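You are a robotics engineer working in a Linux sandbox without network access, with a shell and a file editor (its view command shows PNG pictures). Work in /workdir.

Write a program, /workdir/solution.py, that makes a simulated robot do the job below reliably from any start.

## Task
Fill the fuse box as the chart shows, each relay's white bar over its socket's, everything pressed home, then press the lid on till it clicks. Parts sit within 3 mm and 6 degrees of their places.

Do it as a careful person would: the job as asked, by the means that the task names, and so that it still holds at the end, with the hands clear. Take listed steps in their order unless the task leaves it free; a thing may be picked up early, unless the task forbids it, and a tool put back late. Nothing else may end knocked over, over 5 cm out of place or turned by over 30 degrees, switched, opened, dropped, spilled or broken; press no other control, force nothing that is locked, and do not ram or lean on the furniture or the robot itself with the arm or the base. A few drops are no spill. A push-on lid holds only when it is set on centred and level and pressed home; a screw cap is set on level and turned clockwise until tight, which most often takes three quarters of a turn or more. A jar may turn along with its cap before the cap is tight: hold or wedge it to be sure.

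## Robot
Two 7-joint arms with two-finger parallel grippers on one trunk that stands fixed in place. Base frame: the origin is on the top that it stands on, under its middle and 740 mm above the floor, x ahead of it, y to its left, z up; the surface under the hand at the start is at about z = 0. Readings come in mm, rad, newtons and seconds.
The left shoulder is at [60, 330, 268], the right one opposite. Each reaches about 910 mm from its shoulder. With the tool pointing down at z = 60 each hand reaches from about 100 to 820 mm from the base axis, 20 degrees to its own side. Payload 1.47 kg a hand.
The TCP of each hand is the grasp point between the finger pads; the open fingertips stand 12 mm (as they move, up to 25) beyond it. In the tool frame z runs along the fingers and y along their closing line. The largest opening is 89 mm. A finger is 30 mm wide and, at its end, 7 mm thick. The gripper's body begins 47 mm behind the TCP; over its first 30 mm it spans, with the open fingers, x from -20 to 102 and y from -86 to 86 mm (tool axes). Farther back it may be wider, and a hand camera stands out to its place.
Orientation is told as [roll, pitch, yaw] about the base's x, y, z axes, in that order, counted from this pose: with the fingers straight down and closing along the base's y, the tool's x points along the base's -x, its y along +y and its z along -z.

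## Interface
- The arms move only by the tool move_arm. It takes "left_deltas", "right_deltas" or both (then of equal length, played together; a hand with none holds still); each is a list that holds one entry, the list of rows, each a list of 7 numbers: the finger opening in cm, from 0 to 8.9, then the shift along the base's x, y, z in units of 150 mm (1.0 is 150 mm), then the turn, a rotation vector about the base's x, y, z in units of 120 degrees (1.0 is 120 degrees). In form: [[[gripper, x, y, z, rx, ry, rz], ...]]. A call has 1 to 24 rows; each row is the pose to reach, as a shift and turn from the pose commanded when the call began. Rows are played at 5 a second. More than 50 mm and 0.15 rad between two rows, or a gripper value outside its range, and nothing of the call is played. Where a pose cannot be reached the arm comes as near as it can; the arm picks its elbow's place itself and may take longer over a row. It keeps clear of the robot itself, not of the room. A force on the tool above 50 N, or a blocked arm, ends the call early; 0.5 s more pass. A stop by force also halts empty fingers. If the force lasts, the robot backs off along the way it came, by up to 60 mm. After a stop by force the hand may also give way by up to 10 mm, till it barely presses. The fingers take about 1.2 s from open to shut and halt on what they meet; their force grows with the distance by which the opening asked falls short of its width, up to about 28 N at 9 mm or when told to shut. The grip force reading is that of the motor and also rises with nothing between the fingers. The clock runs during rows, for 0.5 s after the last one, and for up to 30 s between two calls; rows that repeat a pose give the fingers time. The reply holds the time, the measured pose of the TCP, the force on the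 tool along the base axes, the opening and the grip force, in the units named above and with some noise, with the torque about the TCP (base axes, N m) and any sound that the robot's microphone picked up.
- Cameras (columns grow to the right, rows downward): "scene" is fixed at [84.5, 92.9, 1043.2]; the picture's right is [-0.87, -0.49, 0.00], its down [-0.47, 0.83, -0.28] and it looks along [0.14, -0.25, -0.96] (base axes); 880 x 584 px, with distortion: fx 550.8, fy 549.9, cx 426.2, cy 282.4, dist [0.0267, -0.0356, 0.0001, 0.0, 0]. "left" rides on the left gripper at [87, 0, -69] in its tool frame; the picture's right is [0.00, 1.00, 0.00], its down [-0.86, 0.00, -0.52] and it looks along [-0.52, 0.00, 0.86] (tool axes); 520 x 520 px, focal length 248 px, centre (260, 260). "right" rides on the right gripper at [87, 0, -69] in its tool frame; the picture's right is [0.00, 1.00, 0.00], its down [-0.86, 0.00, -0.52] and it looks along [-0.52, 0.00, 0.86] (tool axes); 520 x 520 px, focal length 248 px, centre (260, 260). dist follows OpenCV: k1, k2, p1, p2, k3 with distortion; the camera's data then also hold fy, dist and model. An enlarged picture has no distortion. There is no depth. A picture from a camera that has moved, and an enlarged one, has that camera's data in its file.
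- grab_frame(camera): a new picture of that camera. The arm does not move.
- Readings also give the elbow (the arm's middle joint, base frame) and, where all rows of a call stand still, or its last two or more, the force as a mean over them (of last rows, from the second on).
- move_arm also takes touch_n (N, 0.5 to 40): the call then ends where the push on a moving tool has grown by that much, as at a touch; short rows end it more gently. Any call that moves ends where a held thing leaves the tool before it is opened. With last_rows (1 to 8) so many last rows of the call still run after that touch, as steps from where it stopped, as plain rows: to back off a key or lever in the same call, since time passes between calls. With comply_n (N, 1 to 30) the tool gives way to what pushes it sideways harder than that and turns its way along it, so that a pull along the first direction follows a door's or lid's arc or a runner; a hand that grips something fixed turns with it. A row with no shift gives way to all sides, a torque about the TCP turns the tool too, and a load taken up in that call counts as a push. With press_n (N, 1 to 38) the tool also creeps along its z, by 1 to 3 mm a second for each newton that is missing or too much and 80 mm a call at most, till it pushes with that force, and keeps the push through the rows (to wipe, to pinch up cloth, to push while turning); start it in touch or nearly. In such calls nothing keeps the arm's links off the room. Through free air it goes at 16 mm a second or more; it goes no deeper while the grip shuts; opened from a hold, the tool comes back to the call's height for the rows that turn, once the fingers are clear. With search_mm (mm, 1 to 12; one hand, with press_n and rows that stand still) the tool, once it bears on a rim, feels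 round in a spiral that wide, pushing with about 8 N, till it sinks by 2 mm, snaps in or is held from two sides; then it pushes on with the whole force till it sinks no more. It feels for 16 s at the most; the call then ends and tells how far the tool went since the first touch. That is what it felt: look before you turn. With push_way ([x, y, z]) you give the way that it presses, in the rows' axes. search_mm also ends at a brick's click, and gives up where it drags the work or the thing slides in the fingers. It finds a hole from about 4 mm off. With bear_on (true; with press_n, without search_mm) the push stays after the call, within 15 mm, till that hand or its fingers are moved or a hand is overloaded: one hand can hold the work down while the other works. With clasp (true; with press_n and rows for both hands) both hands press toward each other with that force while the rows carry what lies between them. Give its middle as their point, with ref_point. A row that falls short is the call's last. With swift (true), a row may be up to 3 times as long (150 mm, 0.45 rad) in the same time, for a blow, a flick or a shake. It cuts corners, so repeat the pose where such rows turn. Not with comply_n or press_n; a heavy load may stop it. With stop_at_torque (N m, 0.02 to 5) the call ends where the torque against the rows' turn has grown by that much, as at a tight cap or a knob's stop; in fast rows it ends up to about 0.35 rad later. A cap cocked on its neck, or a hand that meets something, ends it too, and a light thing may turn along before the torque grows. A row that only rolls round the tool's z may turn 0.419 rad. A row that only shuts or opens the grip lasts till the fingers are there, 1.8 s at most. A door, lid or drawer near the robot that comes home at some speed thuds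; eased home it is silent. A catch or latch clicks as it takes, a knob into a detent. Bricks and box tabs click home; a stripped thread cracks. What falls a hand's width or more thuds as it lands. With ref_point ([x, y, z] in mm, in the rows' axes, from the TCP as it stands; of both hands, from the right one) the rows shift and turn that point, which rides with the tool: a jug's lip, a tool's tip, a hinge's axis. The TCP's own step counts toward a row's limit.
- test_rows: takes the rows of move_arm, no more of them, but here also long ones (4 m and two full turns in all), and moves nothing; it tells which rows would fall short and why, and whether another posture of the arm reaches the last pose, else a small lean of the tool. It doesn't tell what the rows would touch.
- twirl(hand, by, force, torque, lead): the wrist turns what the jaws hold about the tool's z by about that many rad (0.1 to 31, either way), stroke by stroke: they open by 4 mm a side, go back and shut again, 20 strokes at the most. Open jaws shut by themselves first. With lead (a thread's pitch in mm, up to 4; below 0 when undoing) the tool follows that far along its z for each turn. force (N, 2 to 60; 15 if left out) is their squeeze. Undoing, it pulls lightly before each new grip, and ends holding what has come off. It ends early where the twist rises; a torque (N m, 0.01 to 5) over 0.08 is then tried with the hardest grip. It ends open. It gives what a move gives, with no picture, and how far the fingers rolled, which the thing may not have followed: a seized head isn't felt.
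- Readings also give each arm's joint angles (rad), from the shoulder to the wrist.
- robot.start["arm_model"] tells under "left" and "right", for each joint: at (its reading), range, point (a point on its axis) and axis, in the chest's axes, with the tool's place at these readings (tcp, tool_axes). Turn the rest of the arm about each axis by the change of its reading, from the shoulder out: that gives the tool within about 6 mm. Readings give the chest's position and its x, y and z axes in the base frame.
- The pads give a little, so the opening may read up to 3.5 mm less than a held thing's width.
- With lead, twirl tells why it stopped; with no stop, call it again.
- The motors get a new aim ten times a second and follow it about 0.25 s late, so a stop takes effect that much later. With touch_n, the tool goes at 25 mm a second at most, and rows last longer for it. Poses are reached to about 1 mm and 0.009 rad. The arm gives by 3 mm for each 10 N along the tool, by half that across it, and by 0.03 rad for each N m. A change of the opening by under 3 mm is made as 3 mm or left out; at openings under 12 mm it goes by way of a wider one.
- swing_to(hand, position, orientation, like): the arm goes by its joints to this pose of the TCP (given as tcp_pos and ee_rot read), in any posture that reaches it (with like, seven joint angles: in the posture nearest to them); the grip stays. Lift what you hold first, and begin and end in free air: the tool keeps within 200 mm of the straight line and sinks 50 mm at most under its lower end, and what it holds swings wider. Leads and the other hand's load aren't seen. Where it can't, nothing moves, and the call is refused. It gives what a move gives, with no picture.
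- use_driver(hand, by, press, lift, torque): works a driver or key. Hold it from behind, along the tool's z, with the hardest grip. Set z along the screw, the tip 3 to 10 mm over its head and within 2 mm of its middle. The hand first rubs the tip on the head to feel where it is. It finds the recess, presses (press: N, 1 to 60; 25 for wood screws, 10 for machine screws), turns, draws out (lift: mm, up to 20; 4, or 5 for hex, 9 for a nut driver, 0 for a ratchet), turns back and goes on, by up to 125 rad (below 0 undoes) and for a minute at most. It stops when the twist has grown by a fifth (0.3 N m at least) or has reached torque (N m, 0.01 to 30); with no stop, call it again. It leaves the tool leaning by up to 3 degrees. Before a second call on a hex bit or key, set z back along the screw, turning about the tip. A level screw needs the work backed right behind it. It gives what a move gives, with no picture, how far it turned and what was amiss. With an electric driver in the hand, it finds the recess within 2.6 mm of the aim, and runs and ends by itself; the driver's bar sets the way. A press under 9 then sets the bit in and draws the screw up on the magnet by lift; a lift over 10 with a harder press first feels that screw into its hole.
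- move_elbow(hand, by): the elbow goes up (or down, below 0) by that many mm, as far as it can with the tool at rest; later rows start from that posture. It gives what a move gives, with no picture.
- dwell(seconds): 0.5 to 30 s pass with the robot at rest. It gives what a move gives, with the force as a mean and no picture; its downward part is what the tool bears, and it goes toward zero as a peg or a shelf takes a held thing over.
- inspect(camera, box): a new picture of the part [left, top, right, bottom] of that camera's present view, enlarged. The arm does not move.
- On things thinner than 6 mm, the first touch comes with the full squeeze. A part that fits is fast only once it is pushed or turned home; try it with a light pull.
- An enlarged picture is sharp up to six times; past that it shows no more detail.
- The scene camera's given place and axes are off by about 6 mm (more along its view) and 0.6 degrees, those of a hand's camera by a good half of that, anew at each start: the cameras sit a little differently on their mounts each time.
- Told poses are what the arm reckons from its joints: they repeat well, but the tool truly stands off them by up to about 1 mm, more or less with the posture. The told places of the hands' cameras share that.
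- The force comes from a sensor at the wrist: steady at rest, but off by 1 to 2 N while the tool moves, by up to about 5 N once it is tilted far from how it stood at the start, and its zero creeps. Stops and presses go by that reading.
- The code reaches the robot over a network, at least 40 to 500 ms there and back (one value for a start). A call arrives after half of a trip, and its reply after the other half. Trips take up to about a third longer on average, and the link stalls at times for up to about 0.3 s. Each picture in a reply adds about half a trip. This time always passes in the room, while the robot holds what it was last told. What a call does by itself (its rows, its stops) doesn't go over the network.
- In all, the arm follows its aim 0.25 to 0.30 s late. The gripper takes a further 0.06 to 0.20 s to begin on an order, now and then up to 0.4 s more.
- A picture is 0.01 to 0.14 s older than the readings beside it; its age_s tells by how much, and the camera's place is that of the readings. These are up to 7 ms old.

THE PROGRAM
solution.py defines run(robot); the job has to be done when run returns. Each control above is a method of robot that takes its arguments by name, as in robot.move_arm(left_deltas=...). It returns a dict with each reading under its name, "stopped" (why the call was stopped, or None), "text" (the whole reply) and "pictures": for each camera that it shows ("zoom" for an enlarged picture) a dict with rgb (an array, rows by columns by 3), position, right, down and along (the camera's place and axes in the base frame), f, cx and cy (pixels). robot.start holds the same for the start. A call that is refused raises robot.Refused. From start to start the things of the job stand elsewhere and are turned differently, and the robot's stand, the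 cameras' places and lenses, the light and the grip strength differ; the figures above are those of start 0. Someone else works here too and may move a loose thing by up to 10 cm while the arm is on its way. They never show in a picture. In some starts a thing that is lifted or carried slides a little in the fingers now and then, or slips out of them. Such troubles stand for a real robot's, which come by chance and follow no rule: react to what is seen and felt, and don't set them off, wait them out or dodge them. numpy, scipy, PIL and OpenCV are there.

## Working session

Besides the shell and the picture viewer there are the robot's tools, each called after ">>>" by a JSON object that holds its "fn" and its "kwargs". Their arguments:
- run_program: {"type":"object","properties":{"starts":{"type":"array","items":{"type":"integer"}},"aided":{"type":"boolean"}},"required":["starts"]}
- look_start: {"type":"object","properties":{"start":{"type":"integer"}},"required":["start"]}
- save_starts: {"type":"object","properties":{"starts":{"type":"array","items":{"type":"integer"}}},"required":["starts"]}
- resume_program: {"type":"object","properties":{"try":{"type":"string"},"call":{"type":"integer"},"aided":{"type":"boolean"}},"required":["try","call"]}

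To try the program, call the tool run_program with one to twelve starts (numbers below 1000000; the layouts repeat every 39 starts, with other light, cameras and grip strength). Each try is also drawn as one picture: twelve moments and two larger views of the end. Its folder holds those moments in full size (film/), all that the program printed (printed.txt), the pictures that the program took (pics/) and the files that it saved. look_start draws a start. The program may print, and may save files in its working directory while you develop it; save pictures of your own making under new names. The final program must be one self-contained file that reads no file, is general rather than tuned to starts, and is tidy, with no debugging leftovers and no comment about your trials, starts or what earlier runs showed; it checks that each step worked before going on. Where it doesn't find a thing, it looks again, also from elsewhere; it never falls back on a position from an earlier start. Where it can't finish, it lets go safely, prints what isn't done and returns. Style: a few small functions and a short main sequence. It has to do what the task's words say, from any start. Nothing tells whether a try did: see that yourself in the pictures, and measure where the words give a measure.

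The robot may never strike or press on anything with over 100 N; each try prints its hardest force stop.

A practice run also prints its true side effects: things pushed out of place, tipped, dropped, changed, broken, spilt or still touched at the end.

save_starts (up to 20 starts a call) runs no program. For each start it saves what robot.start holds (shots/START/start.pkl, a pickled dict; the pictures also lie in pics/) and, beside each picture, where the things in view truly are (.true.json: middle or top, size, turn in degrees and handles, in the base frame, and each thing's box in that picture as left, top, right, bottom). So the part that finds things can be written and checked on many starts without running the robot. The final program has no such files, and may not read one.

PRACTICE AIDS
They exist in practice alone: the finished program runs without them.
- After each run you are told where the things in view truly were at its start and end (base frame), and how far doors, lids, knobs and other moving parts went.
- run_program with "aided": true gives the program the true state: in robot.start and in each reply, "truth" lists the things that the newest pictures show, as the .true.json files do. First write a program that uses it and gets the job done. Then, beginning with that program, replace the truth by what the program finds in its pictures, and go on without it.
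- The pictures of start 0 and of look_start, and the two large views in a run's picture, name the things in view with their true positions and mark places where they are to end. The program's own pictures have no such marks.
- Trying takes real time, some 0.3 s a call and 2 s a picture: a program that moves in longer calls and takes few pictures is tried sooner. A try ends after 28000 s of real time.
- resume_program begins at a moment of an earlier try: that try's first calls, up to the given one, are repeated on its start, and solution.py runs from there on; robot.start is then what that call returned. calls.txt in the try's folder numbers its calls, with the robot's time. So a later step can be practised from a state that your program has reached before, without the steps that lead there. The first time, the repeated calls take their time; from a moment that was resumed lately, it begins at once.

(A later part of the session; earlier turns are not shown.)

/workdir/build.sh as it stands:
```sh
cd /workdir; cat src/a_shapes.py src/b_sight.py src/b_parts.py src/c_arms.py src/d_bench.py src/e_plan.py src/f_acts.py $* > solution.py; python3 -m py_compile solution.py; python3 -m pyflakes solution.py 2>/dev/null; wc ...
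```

```bash
cd /workdir; cat src/f_acts.py src/x_dev.py
```

```text
# ----------------------------------------------------------- moving parts

def bar_turn(view, relay):
    """The quarter turn after which a relay's white bar lies where the picture shows it."""
    turns = [turn(Z, yaw) for yaw in (0, 90, 180, 270)]
    points = place(relay.frame @ np.array(turns), grid([9.6, 10.2, 10.8], np.linspace(-7, 7, 8), 25.6))
    return turns[np.argmax(np.median(view.sample(view.rgb, points).min(2), 1))]


def look_again(bench, plan):
    """From just above a grasp, find its part anew."""
    old = plan.part
    part = examine(bench, plan.hand, middle(old), old.colour, [old.shape])
    if part is None:
        bench.distrust(old)
        raise Setback(f"{title(old)} is no longer where it was seen")
    bench.loose[bench.loose.index(old)] = part
    return part


def approach(bench, parts):
    """Bring a hand over one of the parts; returns a plan that a close look bears out."""
    plan = best_plan(bench, parts)
    for loyalty in (5, 10, 20):
        hand, (high, near, _) = plan.hand, way_down(plan.tool)
        bench.last_place = middle(plan.part)
        bench.failed_grasps.append(plan.tool)
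        hand.go(high, near, plan.tool)
        if not hand.can_glide(near, plan.tool):
            raise Setback(f"the {hand.name} arm can't get down to {title(plan.part)}")
        hand.asked = plan.opening
        hand.glide((near, 25))
        part = look_again(bench, plan)
        bench.failed_grasps.pop()
        old, plan = plan, best_plan(bench, [part], plan, loyalty)
        if plan.hand is hand and is_near(old.tool, plan.tool):
            return plan
        hand.glide((high, 30))
    raise Setback(f"{title(plan.part)} looks different each time")


def pick(bench, plan):
    hand, part, (high, near, tool) = plan.hand, plan.part, way_down(plan.tool)
    bench.failed_grasps.append(tool)
    hand.asked = plan.opening
    hand.glide((backed(tool, 45), 20))
    hand.glide((tool, 8), touch_n=6)
    width = 0
    if hand.is_at(tool, 4.5 if plan.kind == "shift" else 2.5):
        width = hand.pinch(plan.width) if plan.width > 33 else hand.grip(0)
    bench.loose.remove(part)
    if not (24 < width < plan.width + 2 if plan.kind == "shift" else abs(width - plan.width) < 2.5):
        hand.grip(plan.opening)
        if part.merit < 100:
            bench.distrust(part)
        raise Setback(f"the fingers got no proper hold of {title(part)}")
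    hand.take(part, hand.tool)
    hand.glide((near, 15), (high, 30))
    bench.failed_grasps.pop()


def set_down(bench, hand):
    """Lay the held part on a free spot of the bench."""
    spots = grid(np.arange(120, 480, 20), np.arange(-300, 301, 20), 10)
    room = np.min([thing.distance(spots) for thing in bench.obstacles()], 0)
    costs = 3 * np.maximum(75 - room, 0) + np.linalg.norm(spots - (400, 0, 0), axis=1) / 6
    tools = []
    for spot, yaw in itertools.product(spots[np.argsort(costs)[:9:4]], range(0, 360, 45)):
        tool = turn(Z, yaw) @ hand.level
        points = place(tool @ hand.held.frame, hand.held.shape.points)
        tools.append(off_bench(pose(np.r_[spot[:2] - points.mean(0)[:2], -points[:, 2].min()]) @ tool))
    opening = min(89, round(hand.opening + 14))
    costs = hand.postures([way_down(tool) for tool in tools])[0]
    costs += [max(0, 8 - clearance(tool, (opening, opening), bench.obstacles())) * 3 for tool in tools]
    high, near, tool = way_down(tools[np.argmin(costs)])
    hand.go(high, near, tool)
    hand.glide((backed(tool, 25), 25))
    hand.glide((raised(tool, -0.5), 6), touch_n=3)
    bench.loose.append(hand.load)
    hand.let_go(opening)
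    hand.glide((near, 15), (high, 30))


def find_in_hand(hand, view):
    """Correct a held part's pose and colour by a picture; it may have slid or turned between the pads."""
    held, tool, centre, blank = hand.held, hand.tool, pose(hand.held.shape.centre), 0 * view.rgb[..., 0]
    ray = unit((tool @ held.frame)[:3, 3] - view.eye[:3, 3])
    frames = [moved(tool @ held.frame @ centre, np.r_[slide * ray, np.radians(angle) * tool[:3, 1]]) @ inv(centre)
              for angle in range(-25, 26, 5) for slide in (-6, -3, 0, 3, 6)]
    leads = [Thing(held.shape, tool @ held.frame)] + match(held.shape, frames, view, 9, cell=0.5)[:5]
    part = best_of(judged(fit(lead, [view], (1.5, 1, 0.7, 0.5), FREE / 5), view, blank, (), 0.4) for lead in leads)
    if part.clarity < 0.45:
        raise Setback(f"{title(held)} does not show clearly in the {hand.name} hand")
    if held.shape is RELAY:
        part.frame = part.frame @ bar_turn(view, part)
        fit(part, [view], (0.7, 0.5), FREE / 5)
    held.frame, held.colour = inv(tool) @ part.frame, colour_at(view, tints(view), view.faces(part)[0]) or held.colour


def meeting(bench, giver):
    """Tool poses in which one hand offers its part and the other takes it by the head."""
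    taker, held, options = giver.other, giver.held, []
    lean = np.degrees(np.arccos(np.clip(-held.frame[2, 2], -1, 1))) / 2
    for spot, heading, yaw, side in itertools.product(((380, 0, 180), (310, 0, 200)), (0, 25, -25), (90, -90), sides(held.shape)):
        offer = turn(Z, heading) @ turn(X, -giver.side * lean) @ turn(Z, yaw) @ DOWN
        offer = pose(spot - (offer @ held.frame)[:3, 3]) @ offer
        take = offer @ held.frame @ grasp(-Z, side, HEAD_GRIP * Z)
        if (take[1, 2] * giver.side > 0.3 and abs(take[:3, 1] @ offer[:3, 1]) > 0.7
                and np.linalg.norm((take @ CAMERA - offer @ CAMERA)[:3, 3]) > 110):
            options.append((offer, take, abs(heading) / 15 + (380 - spot[0]) / 70))
    offers, takes, costs = zip(*options)
    costs = costs + giver.postures([[offer] for offer in offers])[0] + taker.postures(
        [[backed(take, 120), take] for take in takes])[0]
    return options[np.argmin(costs)][:2]


def nearest(tools, tool):
    return min(tools, key=lambda other: np.linalg.norm(offset(tool, other)[3:]))


def hand_over(bench, giver):
    """Pass a part to the other hand, which takes it by the head."""
    taker, (offer, take) = giver.other, meeting(bench, giver)
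    giver.go(offer)
    taker.go(backed(take, 120), take, alone=True)
    taker.asked = 42
    taker.glide((backed(take, STAND_OFF), 25))
    find_in_hand(giver, taker.look(middle(giver.load), 75))
    for depth in np.arange(HEAD_GRIP - 2, 17, 0.5):
        take = nearest(head_grasps(giver.load, depth), take)
        if clearance(take, (29, 29), [Thing(gripper(29), giver.tool)]) > 2.4:
            break
    taker.glide((backed(take, 25), 20))
    taker.glide((take, 8), touch_n=8)
    if abs(taker.grip(0) - giver.opening) > 2.5:
        raise Setback(f"the {taker.name} hand did not get hold of {title(giver.held)}")
    taker.take(giver.load, DOWN)
    giver.let_go(44)
    giver.glide((backed(giver.tool, 40), 15), (backed(giver.tool, 120), 30))
    return taker


def box_as_seen(bench, hand, point):
    """The correction that takes the box's known place to where a hand's camera sees it just now."""
    view = hand.look(point, 210)
    others = bench.seated + ([hand.load] if hand.held else [])
    box = fit(Thing(BOX, bench.box.frame), [view], (3, 2, 1.2, 0.8), np.array([3, 3, 2, 0.004, 0.004, 0.02]), others)
    return box.frame @ inv(bench.box.frame)


def line_up(bench, hand):
    """Bring the held part over a socket for it; returns the socket and the tool pose that seats the part."""
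    for _ in range(2):
        options = seats(bench, hand.held)
        if not options:
            break
        slot, tool = options[np.argmin(hand.postures([way_down(tool) for _, tool in options])[0])]
        seat, (high, near, _) = tool @ hand.held.frame, way_down(tool)
        if np.linalg.norm(offset(hand.tool, near)[:2]) > 20 or hand.tool[2, 3] > near[2, 3] + 5:
            hand.go(high, near, tool)
        hand.glide((raised(tool, 45), 25))
        find_in_hand(hand, hand.look(place(hand.load.frame, 4 * Z), 60))
        exact = box_as_seen(bench, hand, seat[:3, 3] + 20 * Z) @ seat @ inv(hand.held.frame)
        if (hand.held.colour == slot.colour and np.linalg.norm(offset(tool, exact)[3:]) < 0.45
                and clearance(exact, (37, 29), [bench.box, *bench.seated]) > 1):
            return slot, exact
        hand.glide((raised(high, 10), 30))
    raise Setback(f"{title(hand.held)} can't be lined up with a socket")


def push_in(bench, hand, tool):
    """Press the held thing onto its seat below, feeling for the way in if it lands on a rim."""
    bench.clicked = False
    hand.press(12)
    if hand.tool[2, 3] - tool[2, 3] > 7.5:
        hand.press(20, search_mm=4.5)
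    if not bench.clicked and hand.tool[2, 3] - tool[2, 3] > 7.5:
        raise Setback(f"{title(hand.held)} did not go onto its seat")
    if not bench.clicked:
        hand.press(30 if hand.held.shape is LID else 23)


def press_home(bench, hand, slot):
    """Press on the part in a socket with shut fingers, and feel whether it is all the way in."""
    home = nearest(head_grasps(slot, slot.shape.high[:, 2].max()), hand.tool)
    hand.grip(0)
    for force in (28, 36):
        hand.glide((raised(home, 12), 15))
        hand.glide((raised(home, -4), 3), touch_n=5)
        if hand.tool[2, 3] < home[2, 3] - 2.5:
            break
        hand.press(force)
        if bench.clicked or hand.tool[2, 3] < home[2, 3] + 1.2:
            return hand.glide((raised(home, 30), 15))
    raise Setback(f"{title(slot)} is not home in its socket")


def plug_in(bench, hand):
    """Set the held part into its socket and press it home."""
    slot, tool = line_up(bench, hand)
    hand.glide((raised(tool, 28), 10), (raised(tool, 14), 5))
    push_in(bench, hand, tool)
    bench.last_place = middle(slot)
    hand.let_go(round(hand.opening + 9))
    hand.glide((raised(tool, 45), 15))
    if not bench.clicked:
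        press_home(bench, hand, slot)
    bench.empty.remove(slot)
    bench.seated.append(slot)
    hand.glide((way_down(tool)[0], 30))


def place_next(bench, shape):
    """Take one part of a shape a step nearer to its socket."""
    survey(bench)
    wanted = [slot.colour for slot in bench.empty if slot.shape is shape]
    parts = [part for part in bench.loose if part.shape is shape and part.colour in wanted]
    if not parts:
        raise Setback("a part is not to be found")
    plan = approach(bench, parts)
    pick(bench, plan)
    if plan.kind == "shift":
        set_down(bench, plan.hand)
    else:
        plug_in(bench, hand_over(bench, plan.hand) if plan.kind == "pass" else plan.hand)


# ---------------------------------------------------------------- the lid

def find_lid(bench):
    """Look for the lid where it was last, on the bench or else on top of something; then farther afield."""
    spot = bench.lid.frame[:3, 3] if bench.last_place is None else bench.last_place
    for distance, headings in ((340, range(0, 360, 45)), (480, [0, 45, -45]), (480, [90, -90])):
        hand = glance(bench.hands, (*spot[:2], 50), distance, headings, 20)
        views = [hand.look()] if hand else []
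        lids = [lid for lid in (locate(LID, views), locate(LID, views, doubt=FREE)) if lid]
        hits = [edge_hits(lid, views, 2).mean() for lid in lids]
        if max(hits, default=0) > 0.55:
            bench.lid, bench.last_place = lids[int(hits[-1] > hits[0] + 0.1)], None
            return
    raise Setback("the lid is not to be seen")


def lid_way(start, end):
    """The tool's poses from one place of the lid to another, over the relays and well before the robot."""
    up, over = (raised(tool, max(185 - tool[2, 3], 65)) for tool in (start, end))
    out, back = (pose((np.clip(tool[0, 3], 290, 310) - tool[0, 3]) * X) @ tool for tool in (up, over))
    return [up, start, up, out, moved(out, offset(out, back) / 2), back, over, end]


def plan_lid(bench):
    """The hand that is to take the lid, its grasp on the handle and the lid's seat on the box."""
    options = []
    for side, lean, yaw in itertools.product((X, -X), (0, 15, -15, 28, -28), (0, 180)):
        grip = pose((LID_TOP + 2 + 15 * np.sin(np.radians(abs(lean)))) * Z) @ turn(X, lean) @ grasp(-Z, side, 0 * Z)
        seat = bench.box.frame @ pose(LID_SEAT * Z) @ turn(Z, yaw)
        if np.linalg.norm(offset(bench.lid.frame, seat)[3:]) < 2.2:
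            options.append((grip, seat, abs(lean) / 4 + bench.doubts(bench.lid.frame @ grip)))
    ways = [lid_way(bench.lid.frame @ grip, seat @ grip) for grip, seat, _ in options]
    costs = np.array([hand.postures(ways)[0] for hand in bench.hands]) + [cost for _, _, cost in options]
    side, best = np.unravel_index(costs.argmin(), costs.shape)
    return bench.hands[side], *options[best][:2]


def take_lid(bench, hand, grip, seat):
    way = lid_way(bench.lid.frame @ grip, seat @ grip)
    bench.failed_grasps.append(way[1])
    hand.go(*way)
    hand.asked = 40
    hand.glide((raised(way[1], 60), 25))
    views = [hand.look()]
    lid = fit(Thing(LID, bench.lid.frame), views, (12, 8, 5, 3, 2, 1.2), FREE)
    tool = lid.frame @ grip
    if edge_hits(lid, views, 2).mean() < 0.6 or not hand.can_glide(*lid_way(tool, seat @ grip)[1:]):
        raise Setback("the lid can't be taken where it was seen")
    hand.glide((raised(tool, 35), 20))
    hand.glide((tool, 8), touch_n=6)
    if not hand.is_at(tool, 3) or abs(hand.grip(0) - 16) > 3:
        raise Setback("the fingers missed the lid's handle")
    hand.take(lid, hand.tool)
    bench.failed_grasps.pop()


def carry_lid(hand, tool):
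    hand.glide(*((stop, 25) for stop in lid_way(hand.tool, tool)[2:-1]), (raised(tool, 58), 15))


def put_lid_back(hand):
    carry_lid(hand, hand.level)
    hand.glide((raised(hand.level, -3), 5), touch_n=4)
    hand.let_go(40)
    hand.glide((raised(hand.tool, 80), 20))


def close_lid(bench):
    """Take the lid by its handle, set it on the box and press till it clicks."""
    find_lid(bench)
    hand, grip, seat = plan_lid(bench)
    hand.go(raised(seat @ grip, 100))
    seat = box_as_seen(bench, hand, place(bench.box.frame, 40 * Z)) @ seat
    take_lid(bench, hand, grip, seat)
    carry_lid(hand, seat @ grip)
    hand.take(fit(hand.load, [hand.look()], (12, 8, 5, 3, 2, 1.2), FREE), hand.level)
    tool = seat @ inv(hand.held.frame)
    hand.glide((raised(tool, 56), 10), (raised(tool, 25), 10))
    hand.glide((raised(tool, 2), 3), touch_n=6)
    push_in(bench, hand, tool)
    if not bench.clicked:
        hand.press(38)
    if not bench.clicked:
        raise Setback("the lid did not click")
    bench.lid = Thing(LID, seat)
    hand.let_go(40)
    hand.glide((raised(tool, 80), 20))


# ----------------------------------------------------------- the whole job

def recover(bench):
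    """Bring both hands up and empty, wherever a setback left them."""
    for hand in sorted(bench.hands, key=lambda hand: hand.held is not None):
        if hand.held and hand.held.shape is LID:
            put_lid_back(hand)
        if not hand.held and hand.opening > hand.asked + 2:
            hand.grip(hand.opening + 12)
        if hand.tool[2, 3] < TRAVEL_HEIGHT - 10 or hand.other.held:
            high, near, _ = way_down(hand.tool)
            hand.glide((near, 15), (high, 30))
        if hand.held:
            set_down(bench, hand)


def persist(bench, step, *arguments, tries=6):
    """Run a step, anew after each setback; tells whether it worked."""
    for _ in range(tries):
        try:
            recover(bench)
            step(bench, *arguments)
            return True
        except Setback as setback:
            print("Setback:", setback)
    return False


def fill_sockets(bench, shape):
    for _ in range(25):
        if not any(slot.shape is shape for slot in bench.empty) or not persist(bench, place_next, shape):
            break


def clear_hands(bench):
    for hand in bench.hands:
        hand.retire()


def run(robot):
    cv2.setNumThreads(1)
    bench = Bench(robot)
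    left_over = ["everything"]
    if persist(bench, get_bearings):
        fill_sockets(bench, RELAY)
        fill_sockets(bench, FUSE)
        left_over, bench.last_place = [title(slot) for slot in bench.empty], None
        if left_over or not persist(bench, close_lid):
            left_over.append("the lid")
    persist(bench, clear_hands)
    print("Not done: " + ", ".join(left_over) if left_over else "The box is filled and closed.")


# ---- development hooks (not part of the final program)
import warnings; warnings.simplefilter('ignore')
import time as _time, pickle as _pickle, traceback as _tb
np.set_printoptions(precision=1, suppress=True, linewidth=190)
_log = open('trace.txt', 'w'); _B = SimpleNamespace(b=None, n=0, calls=0, truth=[], views=[])
def T(*a): print(f"[{_B.calls} {_B.b.reading['clock']:.0f}s]", *a, file=_log, flush=True)
_print = print
def print(*a, **k):
    _print(*a, **k)
    if 'file' not in k: T('PRINT', *a)
def _ang(f): return np.degrees(Rotation.from_matrix(f[:3, :3]).as_euler('ZYX'))
_ask = Bench.ask
def ask(self, control, **a):
    _B.b = self; _B.calls += 1
    try: r = _ask(self, control, **a)
    except Setback as e:
        _B.calls -= 1; T('  refused', control, a.get('hand'), a.get('position') and np.array(a['position']), 'from', [h.tool[:3, 3] for h in self.hands], str(e)[-60:]); raise
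    if r.get('truth'): _B.truth = r['truth']
    if r.get('pictures'): _B.n += 1
    if control == 'move_arm' and (len(a) > 1 or r['stopped'] or 'heard' in r['text']) and not ('left_deltas' in a and 'right_deltas' in a):
        h = 'left' if 'left_deltas' in a else 'right'
        extra = [l for l in r['text'].split('\n') if not l.startswith(('left', 'right', 'clock', 'chest')) and 'stopped' not in l and 'stops so' not in l]
        T(' move', h, {k: v for k, v in a.items() if 'deltas' not in k and k != 'push_way'}, np.array(r[h + '_tcp_pos']), 'F', np.array(r[h + '_wrist_force']), 'open', r[h + '_opening'], (r['stopped'] or '').split('): ')[-1][:40], [e[-40:] for e in extra])
    elif r.get('stopped') or 'heard' in r['text']: T(' ', control, r['stopped'], [l for l in r['text'].split('\n') if 'heard' in l])
    return r
Bench.ask = ask
_look = Hand.look
def look(self, *a):
    v = _look(self, *a)
    if v: v.n = _B.calls; v.truth = _B.truth; _B.view = v
    return v
Hand.look = look
def _draw(v, things, tag, others=()):
    im = np.uint8(v.rgb[:, :, ::-1]).copy()
    for t in things:
        p = place(t.frame, t.shape.points); p = p[v.shows(p, (t, *others))]
        for x, y in v.pixels(p): cv2.circle(im, (int(x * 16), int(y * 16)), 14, (0, 0, 255), -1, cv2.LINE_AA, 4)
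    cv2.putText(im, f'{v.n} {tag}', (4, 18), 0, 0.65, (0, 255, 255), 2); cv2.imwrite(f'o{v.n:04d}_{tag.split()[0]}.jpg', im, [1, 85])
def _keep(v, **k):
    _pickle.dump(dict(rgb=np.uint8(v.rgb), told=v.told, focal=v.focal, centre=v.centre, mount=v.hand.mount, grey=v.hand.grey, truth=v.truth,
        tools=[h.tool for h in (v.hand, v.hand.other)], open=[v.hand.opening, v.hand.other.opening], **k), open(f'k{v.n:04d}.pkl', 'wb'))
def _err(shape, frame):
    c = place(frame, (0, 0, 4.45 if shape is FUSE else 6.65))
    t = min(_B.truth, key=lambda t: np.linalg.norm(t['centre'] - c), default=None)
    return f"vs {t['name']} {c - t['centre']} tilt {t.get('tilt')}" if t else ''
def _wrap(name, after):
    f = globals()[name]
    def g(*a, **k):
        t0 = _time.process_time(); r = f(*a, **k); after(r, _time.process_time() - t0, *a); return r
    globals()[name] = g
def _rec(p, dt, view, labels, colour, shapes, spot, supports, others):
    T('  recognise', title(p), middle(p), _ang(p.frame), f'merit {p.merit:.0f} {p.clarity:.2f} {dt:.1f}s', _err(p.shape, p.frame) if p.merit > 20 else '')
    _draw(view, [p], f'rec {colour} {p.merit:.0f} {p.clarity:.2f}', supports)
    if 20 < p.merit and p.clarity < 0.7: _keep(view, colour=colour, spot=spot, box=_B.b.box.frame, holder=_B.b.holder.frame)
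_wrap('recognise', _rec)
_wrap('best_plan', lambda p, dt, *a: T('plan', title(p.part), p.kind, p.hand.name, p.tool[:3, 3], _ang(p.tool @ DOWN), f'open {p.opening} w {p.width:.1f} cost {p.cost:.1f} {dt:.1f}s'))
_wrap('calibrate', lambda f, dt, h, *a: T('calib', h.name, f[:3, 3], _ang(f), offset(np.eye(4), h.mount) * [1, 1, 1, 57, 57, 57]))
_wrap('read_chart', lambda s, dt, b: T('chart', [t.colour for t in s], b.chart.frame[:3, 3], 'lid', b.lid.frame[:2, 3]))
_wrap('find_lid', lambda r, dt, b: T('lid', b.lid.frame[:3, 3], _ang(b.lid.frame), f'{dt:.1f}s'))
_wrap('box_as_seen', lambda c, dt, b, h, p: T('  box corr', place(c, p) - p, _ang(c)))
_wrap('meeting', lambda r, dt, *a: T('  meeting', r[0][:3, 3], _ang(r[0] @ DOWN), _ang(r[1] @ DOWN), f'{dt:.1f}s'))
_fih = find_in_hand
def find_in_hand(hand, view):
    others = ()
    old = hand.held.frame; _keep(view, held=old, fuse=hand.held.shape is FUSE, own=hand is view.hand)
    try: return _fih(hand, view)
    finally:
        p = Thing(hand.held.shape, hand.tool @ hand.held.frame); judged(p, view, 0 * view.rgb[..., 0], others, 0.4)
        T('  in hand', hand.name, hand.held.frame[:3, 3], 'change', offset(old, hand.held.frame) * [1, 1, 1, 57, 57, 57], f'{p.clarity:.2f}', _err(p.shape, p.frame)); _draw(view, [p], f'held {p.clarity:.2f}')
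_grip = Hand.grip
def grip(self, o):
    r = _grip(self, o)
    if o == 0 or r > o + 2: T(' grip', self.name, r, self.read('finger_force'), self.read('wrist_force'))
    return r
Hand.grip = grip
_fit = fit
def fit(thing, views, reaches, doubt=LEVEL, others=()):
    old = thing.frame; r = _fit(thing, views, reaches, doubt, others)
    if thing.shape is LID and reaches[-1] < 2:
        T('  lid fit', r.frame[:3, 3], _ang(r.frame), 'change', offset(old, r.frame) * [1, 1, 1, 57, 57, 57], f'{edge_hits(r, views, 1.5).mean():.2f}', [(t['centre'], t['yaw']) for t in _B.truth if 'lid' in t['name']]); _draw(views[0], [r], 'lid'); _keep(views[0], lid=r.frame)
    return r
_run = run
def run(robot):
    t0 = _time.time()
    try: _run(robot)
    except Exception: print(_tb.format_exc()[-900:])
    print('real', round(_time.time() - t0), 'cpu', round(_time.process_time()))
```

```bash
cd /workdir; cat src/b_sight.py src/b_parts.py
```

```text
# ------------------------------------------------------------------ sight

class View:
    """One picture of a hand's camera."""

    def __init__(self, picture, hand, covers):
        self.rgb, self.hand, self.covers = np.float32(picture["rgb"]), hand, covers
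        axes = Rotation.from_matrix(np.array([picture[k] for k in ("right", "down", "along")]).T)
        self.told = pose(picture["position"], axes.as_matrix())
        self.focal, self.centre = picture["f"], np.array([picture["cx"], picture["cy"]]) - 0.5

    @property
    def eye(self):
        return self.told @ self.hand.mount

    @property
    def ahead(self):
        """The point of the bench in the middle of the picture."""
        return self.on_level(self.centre[None], 0)[0]

    def pixels(self, points):
        local = place(inv(self.eye), points)
        return self.focal * local[..., :2] / np.maximum(local[..., 2:], 1) + self.centre

    def rays(self, pixels):
        return np.c_[(pixels - self.centre) / self.focal, np.ones(len(pixels))] @ self.eye[:3, :3].T

    def on_level(self, pixels, height):
        """Where the pixels' rays meet a level plane."""
        rays, origin = self.rays(pixels), self.eye[:3, 3]
        return origin + rays * (height - origin[2]) / np.minimum(rays[:, 2:], -1e-3)

    def grain(self, point):
        """The size of a pixel at a point."""
        return max(place(inv(self.eye), point)[2], 1) / self.focal

    def sample(self, image, points):
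        """The image's values at a table of points; zero outside the picture."""
        pixels = np.float32(self.pixels(points))
        return np.concatenate([cv2.remap(image, part, None, cv2.INTER_LINEAR)
                               for part in np.array_split(pixels, len(pixels) // 30000 + 1)])

    def shows(self, points, things=()):
        pixels = self.pixels(points)
        seen = ((pixels > 3) & (pixels < len(self.rgb) - 4)).all(1)
        for thing in (*self.covers, *things):
            seen[seen] = ~thing.hides(points[seen], self.eye[:3, 3])
        return seen

    def edges(self, thing, others, spacing):
        """Points on the visible edges of a thing, no closer in the picture than spacing, and the edges' ways."""
        points, ways = place(thing.frame, thing.shape.points), thing.shape.ways @ thing.frame[:3, :3].T
        seen = np.flatnonzero(self.shows(points, (thing, *others)))
        cells = np.int32(self.pixels(points[seen]) * self.grain(thing.frame[:3, 3]) / spacing)
        seen = seen[np.unique(cells @ (1, 4096), return_index=True)[1]]
        return place(thing.frame, thing.shape.outline(seen, place(inv(thing.frame), self.eye[:3, 3]))), ways[seen]

    def faces(self, thing, others=()):
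        """The visible points of a thing's skin and the area that each takes in the picture."""
        points = place(thing.frame, thing.shape.skin)
        areas = thing.shape.patches @ thing.frame[:3, :3].T @ unit(self.eye[:3, 3] - thing.frame[:3, 3])
        seen = (areas > 0) & self.shows(points, others)
        return points[seen], areas[seen]

    def bench_mask(self, things=()):
        """Per pixel, whether the bench top shows there, past the robot and the things."""
        steps = np.arange(2, 520, 5)
        seen = self.shows(self.on_level(grid(steps, steps, 0)[:, 1::-1], 0), things)
        return seen.reshape(104, 104).repeat(5, 0).repeat(5, 1)


def find_edges(view, thing, reach, others=()):
    """For each visible edge point: the point, the way across the edge, and the
    distance to and contrast of the best picture edge within reach."""
    points, ways = view.edges(thing, others, 1)
    across = unit(np.cross(points - view.eye[:3, 3], ways))
    if not len(points):
        return points, across, np.zeros(0), np.zeros(0)
    grain = view.grain(thing.frame[:3, 3])
    step = max(reach / 10, 0.8 * grain)
    shifts = step * np.arange(-int(reach / step) - 2, int(reach / step) + 3)
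    image = cv2.GaussianBlur(np.sqrt(view.rgb + 8), (0, 0), 0.8 * step / grain)
    lines = points[:, None] + shifts[:, None] * across[:, None]
    profile = sum(view.sample(image, lines + along * ways[:, None]) for along in (-1.5 * step, 0, 1.5 * step)) / 3
    slope = np.linalg.norm(profile[:, 2:] - profile[:, :-2], axis=2)
    before, peak, after = slope[:, :-2], slope[:, 1:-1], slope[:, 2:]
    merit = np.minimum(peak, 1.5) * ((peak >= before) & (peak > after)) * np.exp(-(shifts[2:-2] / reach) ** 2)
    best = np.arange(len(points)), merit.argmax(1)
    fraction = 0.5 * (before - after)[best] / np.minimum((before - 2 * peak + after)[best], -1e-6)
    return points, across, shifts[2:-2][best[1]] + step * np.clip(fraction, -1, 1), peak[best] * (merit[best] > 0)


FREE = np.array([20, 20, 20, 0.3, 0.3, 0.3])
LEVEL = np.array([20, 20, 0.01, 1e-4, 1e-4, 0.3])
LEANING = np.array([20, 20, 2, 0.3, 0.3, 0.3])


def fit(thing, views, reaches, doubt=LEVEL, others=()):
    """Shift and turn a thing till its edges lie on those in the pictures.
    Doubt says how far each of its six coordinates may be off."""
    first = thing.frame
    for reach in reaches:
        points, across, misses, contrast = map(np.concatenate, zip(*(find_edges(v, thing, reach, others) for v in views)))
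        rows = np.c_[across, np.cross(points - thing.frame[:3, 3], across)]
        weights, spent, step = np.clip(contrast / 0.5 - 0.3, 0, 1), offset(first, thing.frame), np.zeros(6)
        for tolerance in reach * np.array([0.6, 0.4, 0.25, 0.15, 0.15]):
            trust = weights / (1 + ((misses - rows @ step) / tolerance) ** 2) ** 2 / (tolerance + 0.5) ** 2
            step = np.linalg.solve(rows.T * trust @ rows + np.diag(doubt ** -2.0), rows.T * trust @ misses - spent / doubt ** 2)
        thing.frame = moved(thing.frame, step)
    return thing


def match(shape, frames, view, reach, others=(), fill=None, cell=0.8):
    """Slide each frame across the view, by up to reach, to where the shape's edges meet most
    picture edges and its faces cover most of a fill map. Returns the things so placed, the best first."""
    scale, count = view.grain(frames[0][:3, 3]) / cell, int(reach / cell)
    image, fill = (cv2.resize(full, None, fx=scale, fy=scale, interpolation=cv2.INTER_AREA)
                   for full in (np.sqrt(view.rgb + 8), 0 * view.rgb[..., 0] if fill is None else fill))
    across, down = (cv2.Sobel(cv2.GaussianBlur(image, (0, 0), 0.6), -1, *order, scale=0.25) for order in ((1, 0), (0, 1)))
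    slopes = np.array([np.linalg.norm(np.cos(a) * across + np.sin(a) * down, axis=2) for a in np.arange(12) * np.pi / 12])
    crests = np.clip((slopes - 1.5 * np.roll(slopes, 6, 0) - 0.12) / 0.35, 0, 1)
    maps = [(crest + cv2.dilate(crest, np.ones((3, 3)))) / 2 - 0.4 for crest in crests] + [fill]
    maps = np.pad(np.float32(maps), ((0, 0), (count, count + 1), (count, count + 1)), constant_values=-0.2)
    windows = np.lib.stride_tricks.sliding_window_view(maps, (2 * count + 1,) * 2, (1, 2))
    results = []
    for frame in frames:
        thing = Thing(shape, frame)
        (points, ways), (skin, areas) = view.edges(thing, others, 2), view.faces(thing, others)
        along = view.pixels(points + ways) - view.pixels(points)
        layers = np.r_[np.round(np.arctan2(along[:, 0], -along[:, 1]) * 12 / np.pi) % 12, np.full(len(skin), 12)]
        x, y = np.int32((view.pixels(np.vstack([points, skin])) + 0.5) * scale).T
        scores = np.tensordot(np.float32(np.r_[np.ones(len(points)), areas / 25]), windows[np.int32(layers), y, x], 1)
        row, column = np.unravel_index(scores.argmax(), scores.shape)
        thing.frame = pose(view.eye[:3, :2] @ (column - count, row - count) * cell) @ frame
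        results.append((scores.max(), thing))
    return [thing for _, thing in sorted(results, key=lambda result: -result[0])]


def calibrate(hand, box, views):
    """Work out how the camera sits on a hand from its views of the box; returns the box's frame."""
    corners, sightings = np.vstack([RELAY_SOCKETS, FUSE_SOCKETS]), []
    for view in views:
        frames = [pose(depth * view.eye[:3, 2]) @ box.frame @ turn(Z, yaw) for depth in range(-12, 13, 4) for yaw in (-1.5, 0, 1.5)]
        tries = [fit(lead, [view], (3, 2, 1.2, 1), FREE) for lead in match(BOX, frames, view, 16, cell=1.2)[:4]]
        hits = [edge_hits(thing, [view], 0.6).mean() for thing in tries]
        if max(hits) > 0.6:
            sightings.append((view, view.pixels(place(tries[np.argmax(hits)].frame, corners))))
    if len(sightings) < 2:
        raise Setback(f"the {hand.name} camera gets no two clear views of the box")

    def misses(guess):
        hand.mount = moved(np.eye(4), guess[:6] * [1, 1, 1, 0.002, 0.002, 0.002])
        frame = moved(box.frame, [*guess[6:8], 0, 0, 0, guess[8] / 100])
        return frame, np.r_[np.ravel([v.pixels(place(frame, corners)) - p for v, p in sightings]), guess[:6] / 4]

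    return misses(least_squares(lambda guess: misses(guess)[1], np.zeros(9)).x)[0]


def edge_hits(thing, views, tolerance, others=()):
    """Per visible edge point, how well a picture edge bears it out (0 to 1)."""
    found = [find_edges(view, thing, 2 * tolerance, others) for view in views]
    return np.concatenate([np.clip(contrast / 0.4 - 0.3, 0, 1) * np.exp(-(miss / tolerance) ** 2)
                           for _, _, miss, contrast in found] + [[0]])


def ring(half_x, half_y, z):
    return np.vstack([grid(np.linspace(-half_x, half_x, 5), [-half_y, half_y], z),
                      grid([-half_x, half_x], np.linspace(-half_y, half_y, 7)[1:-1], z)])


def brightness(rgb):
    return np.log(rgb.max(2) + 10)


def warmth(rgb):
    return np.log((rgb[..., 0] + 10) / (rgb[..., 2] + 10))


def roughness(rgb):
    slopes = np.linalg.norm(np.gradient(cv2.GaussianBlur(brightness(rgb), (0, 0), 1)), axis=0)
    return 8 * cv2.GaussianBlur(np.minimum(cv2.dilate(slopes, np.ones((5, 5))), 0.05), (0, 0), 1.5)


# Per large thing: a picture feature, points where it is high, points where it
# is low, how the thing stands, and the turns to try.
PATTERNS = {
    BOX: (brightness,
          np.vstack([RELAY_SOCKETS + d for d in grid([-9, 9], [-9, 9], 0)] + [FUSE_SOCKETS + 9 * d for d in (X, -X)]
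                    + [ring(85, 130, 0)]),
          np.vstack([grid(4, np.arange(-90, 91, 15), 38), grid([25, 45], [-50, 0, 50], 42), ring(58, 103, 24),
                     grid(-27, np.arange(-67.5, 68, 27), 42)]), np.eye(4), range(0, 360, 6)),
    HOLDER: (warmth, np.vstack([ring(48, 95, 20), grid(0, np.arange(-60, 61, 30), 20)]), ring(76, 123, 10),
             np.eye(4), range(0, 180, 9)),
    LID: (roughness, np.vstack([ring(62, 106, 58), grid([-40, 40], np.arange(-40, 41, 16), 58)]),
          np.vstack([grid(np.arange(-44, 45, 22), [-88, -68, 68, 88], 58), ring(92, 136, 30)[::2]]), np.eye(4), range(0, 180, 6)),
    CHART: (brightness, np.vstack([ring(137, 200, 0), FUSE_TILES + 20 * X, FUSE_TILES - 20 * X, RELAY_TILES + 28 * X]),
            np.vstack([FUSE_TILES[1:] + (s, 26, 0) for s in (-20, 20)] + [grid(-4, np.arange(-160, 161, 40), 0),
                      grid([-90, -50, 20, 60], [-183, 183], 0), grid([20, 60], [-92, 0, 92], 0)]),
            CHART_SLOPE, range(-45, 46, 6)),
}


def locate(shape, views, others=(), doubt=LEVEL):
    """Search the bench for one of the large things; None if it isn't in view."""
    feature, high, low, stance, yaws = PATTERNS[shape]
    points = place(stance, np.vstack([high, low]))
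    signs = np.r_[np.ones(len(high)), -np.ones(len(low))]
    spots = grid(np.arange(60, 680, 10), np.arange(-720, 640, 10), 0)
    spots = spots[np.all([thing.distance(spots) > 30 for thing in others] + [spots[:, 0] > 0], 0)]
    leads = []
    for view in views:
        image = cv2.GaussianBlur(feature(view.rgb), (0, 0), 1.5) + 10
        image *= view.bench_mask(others)
        near = spots[view.shows(spots, others)]
        for yaw in yaws if len(near) else ():
            values = view.sample(image, near[:, None] + place(turn(Z, yaw), points))
            seen = values > 8
            values = (values - (values * seen).sum(1, keepdims=True) / (seen.sum(1, keepdims=True) + 1e-6)) * seen
            match = values @ signs / np.sqrt((values ** 2).sum(1) + 0.01 * len(signs))
            leads += [(match[k], pose(near[k]) @ turn(Z, yaw) @ stance) for k in np.argsort(-match)[:2]]
    starts = [pose(shift) @ frame for _, frame in sorted(leads, key=lambda lead: -lead[0])[:3]
              for shift in np.outer((0, 28, -28), frame[:3, 0] * (1, 1, 0))]
    tries = [fit(Thing(shape, frame), views, (18, 13, 9, 6, 4), doubt, others) for frame in starts]
    scored = [(edge_hits(thing, views, 3, others), thing) for thing in tries]
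    hits, best = max(scored, key=lambda entry: entry[0].sum() / (len(entry[0]) + 100), default=([0], None))
    return best if np.mean(hits) > 0.5 else None



# ---------------------------------------------------------- finding parts

# Per colour: its hue and the least saturation that counts as that colour.
HUES = {"red": (2, 0.26), "orange": (21, 0.26), "yellow": (44, 0.3), "green": (133, 0.08), "blue": (224, 0.18)}
COLOURS = [*HUES, "white", "black"]
# The ways a part may rest: how far it is tipped from upright, and how it may be rolled about its own axis.
STANCES = {FUSE: [(87, [0]), (0, [0])], RELAY: [(0, [0]), (180, [0]), (90, [0, 90, 180, 270])]}


def middle(part):
    return place(part.frame, part.shape.centre)


def tints(view, holder=None, others=()):
    """Per pixel the index of its colour; -1 where it shows bench or holder, -2 where it can't be told."""
    grey = view.hand.grey
    hue, saturation, value = cv2.split(cv2.cvtColor(np.float32(view.rgb / grey * grey.mean()), cv2.COLOR_RGB2HSV))
    hues, least = np.array(list(HUES.values())).T
    nearest = np.abs((hue[..., None] - hues + 180) % 360 - 180).argmin(2)
    vivid = (saturation > least[nearest]) & (saturation * value > 14)
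    clear = view.bench_mask(others)
    wood = clear & ~view.bench_mask([holder]) if holder else 0 * clear > 0
    bare = clear & ~wood & ~vivid
    level = np.uint8(np.where(bare, value, np.median(value[bare]) if bare.any() else 128).clip(0, 255)[::5, ::5])
    level = cv2.resize(cv2.medianBlur(level, 2 * int(min(11 / view.grain(view.ahead), 50)) + 3), value.shape)
    plain = np.select([~clear, value > 1.17 * level, value < 0.62 * level], [-2, len(HUES), len(HUES) + 1], -1)
    result = np.where(vivid, nearest, plain)
    if wood.any():
        wood = cv2.dilate(np.uint8(wood), np.ones((15, 15))) > 0
        result[wood & vivid & (np.abs(hue - np.median(hue[wood & vivid])) < 5.5)] = -1
    return result


def colour_at(view, labels, points):
    """The hue that a good share of the points show, or None."""
    x, y = np.int32(view.pixels(points).clip(0, len(labels) - 1)).T
    counts = [np.sum(labels[y, x] == k) for k in range(len(HUES))]
    return COLOURS[np.argmax(counts)] if max(counts) > 0.3 * len(points) else None


def fill_map(labels, colour):
    """Above zero where a picture shows the colour, below where it shows something else."""
    wrong = -1 if colour in HUES else np.where((labels >= 0) & (labels < len(HUES)), -1, -0.4 * (labels > -2))
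    return np.float32(np.where(labels == COLOURS.index(colour), 1, wrong))


def blotches(view, labels):
    """The colours and middle pixels of patches that may be parts, the fullest first."""
    found = []
    for k, colour in enumerate(COLOURS):
        share = cv2.GaussianBlur(np.float32(labels == k), (0, 0), 7 / view.grain(view.ahead))
        wide = cv2.blur(share, (int(90 / view.grain(view.ahead)),) * 2, borderType=cv2.BORDER_REPLICATE)
        share -= np.maximum(2 * wide - 0.4, 0)
        peaks = np.argwhere((share == cv2.dilate(share, np.ones((9, 9)))) & (share > (0.25 if colour in HUES else 0.4)))
        found += [(share[y, x], colour, np.array([x, y])) for y, x in peaks]
    return [entry[1:] for entry in sorted(found, key=lambda entry: -entry[0])]


def surface(view, pixel, supports):
    """The point just short of where a pixel's ray meets the bench or a support."""
    end = view.on_level(pixel[None], 0)[0]
    line = end + np.outer(np.arange(120, -1, -1), unit(view.eye[:3, 3] - end))
    inside = np.min([support.distance(line) for support in supports], 0) < 0
    return line[max(np.argmax(np.r_[inside, True]) - 12, 0)]


def settle(part, view, supports):
    """Slide a part along the line of sight till it lies on the bench or a support."""
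    ray = unit(middle(part) - view.eye[:3, 3])
    slides = -place(part.frame, part.shape.points)[:, 2].min() / ray[2] - np.arange(0, 70, 0.5)
    body = place(part.frame, part.shape.skin) + slides[:, None, None] * ray
    depths = np.min([support.distance(body).min(1) for support in supports], 0)
    part.frame = pose(slides[0 if depths[0] > -2 else np.argmax(depths > -0.2)] * ray) @ part.frame
    return part


def judged(part, view, fill, others, tolerance=0.7):
    """The part, with how much of the picture it explains and how clearly."""
    hits, (skin, areas) = edge_hits(part, [view], tolerance, others), view.faces(part, others)
    filled = view.sample(fill, skin[None])[0] @ areas if len(skin) else 0
    part.merit, part.clarity = (hits - 0.4).sum() + filled / 15, hits.sum() / (len(hits) + 20)
    return part


def best_of(parts):
    return max(parts, key=lambda part: part.merit)


def lying(shape, view, spot, fill, supports, things):
    """The likeliest poses of a part that rests on one of its faces."""
    for tip, rolls in STANCES[shape]:
        frames = [pose(spot) @ turn(Z, yaw) @ turn(Y, tip) @ turn(Z, roll) @ pose(-shape.centre)
                  for roll in rolls for yaw in np.arange(0, 360, 7.5)]
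        for part in match(shape, frames, view, 16, things, fill)[:4]:
            yield judged(fit(settle(part, view, supports), [view], (2.5, 1.5, 1), LEVEL, things), view, fill, things)


def leaning(shape, view, spot, fill, supports, things):
    """The likeliest poses of a part that leans any way."""
    chance = np.random.default_rng(0)
    frames = [pose(spot, axes) @ pose(-shape.centre) for axes in Rotation.random(1000, chance).as_matrix()]
    for reach, spread in ((12, 0.15), (4, 0.07)):
        leads = [settle(part, view, supports) for part in match(shape, frames, view, reach, things, fill)[:12]]
        frames = [moved(part.frame @ pose(shape.centre), np.r_[0, 0, 0, chance.normal(0, spread, 3)]) @ pose(-shape.centre)
                  for part in leads for _ in range(20)]
    for part in match(shape, frames, view, 3, things, fill)[:5]:
        fit(part, [view], (2.5, 1.5, 1), LEANING, things)
        yield judged(fit(settle(part, view, supports), [view], (1, 1), LEANING / 20, things), view, fill, things)


def recognise(view, labels, colour, shapes, spot, supports, others=()):
    """The part of a colour that best explains the picture near a spot."""
    fill, things = fill_map(labels, colour), (*supports, *others)
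    part = best_of(lead for shape in shapes for lead in lying(shape, view, spot, fill, supports, things))
    if part.merit > 15 and part.clarity < 0.72:
        other = best_of(lead for shape in shapes for lead in leaning(shape, view, middle(part), fill, supports, things))
        part = other if other.merit > 1.1 * part.merit else part
    part.colour = colour
    return part
```

```bash
cd /workdir; sh build.sh src/x_dev.py
```

```text
1643 solution.py
```

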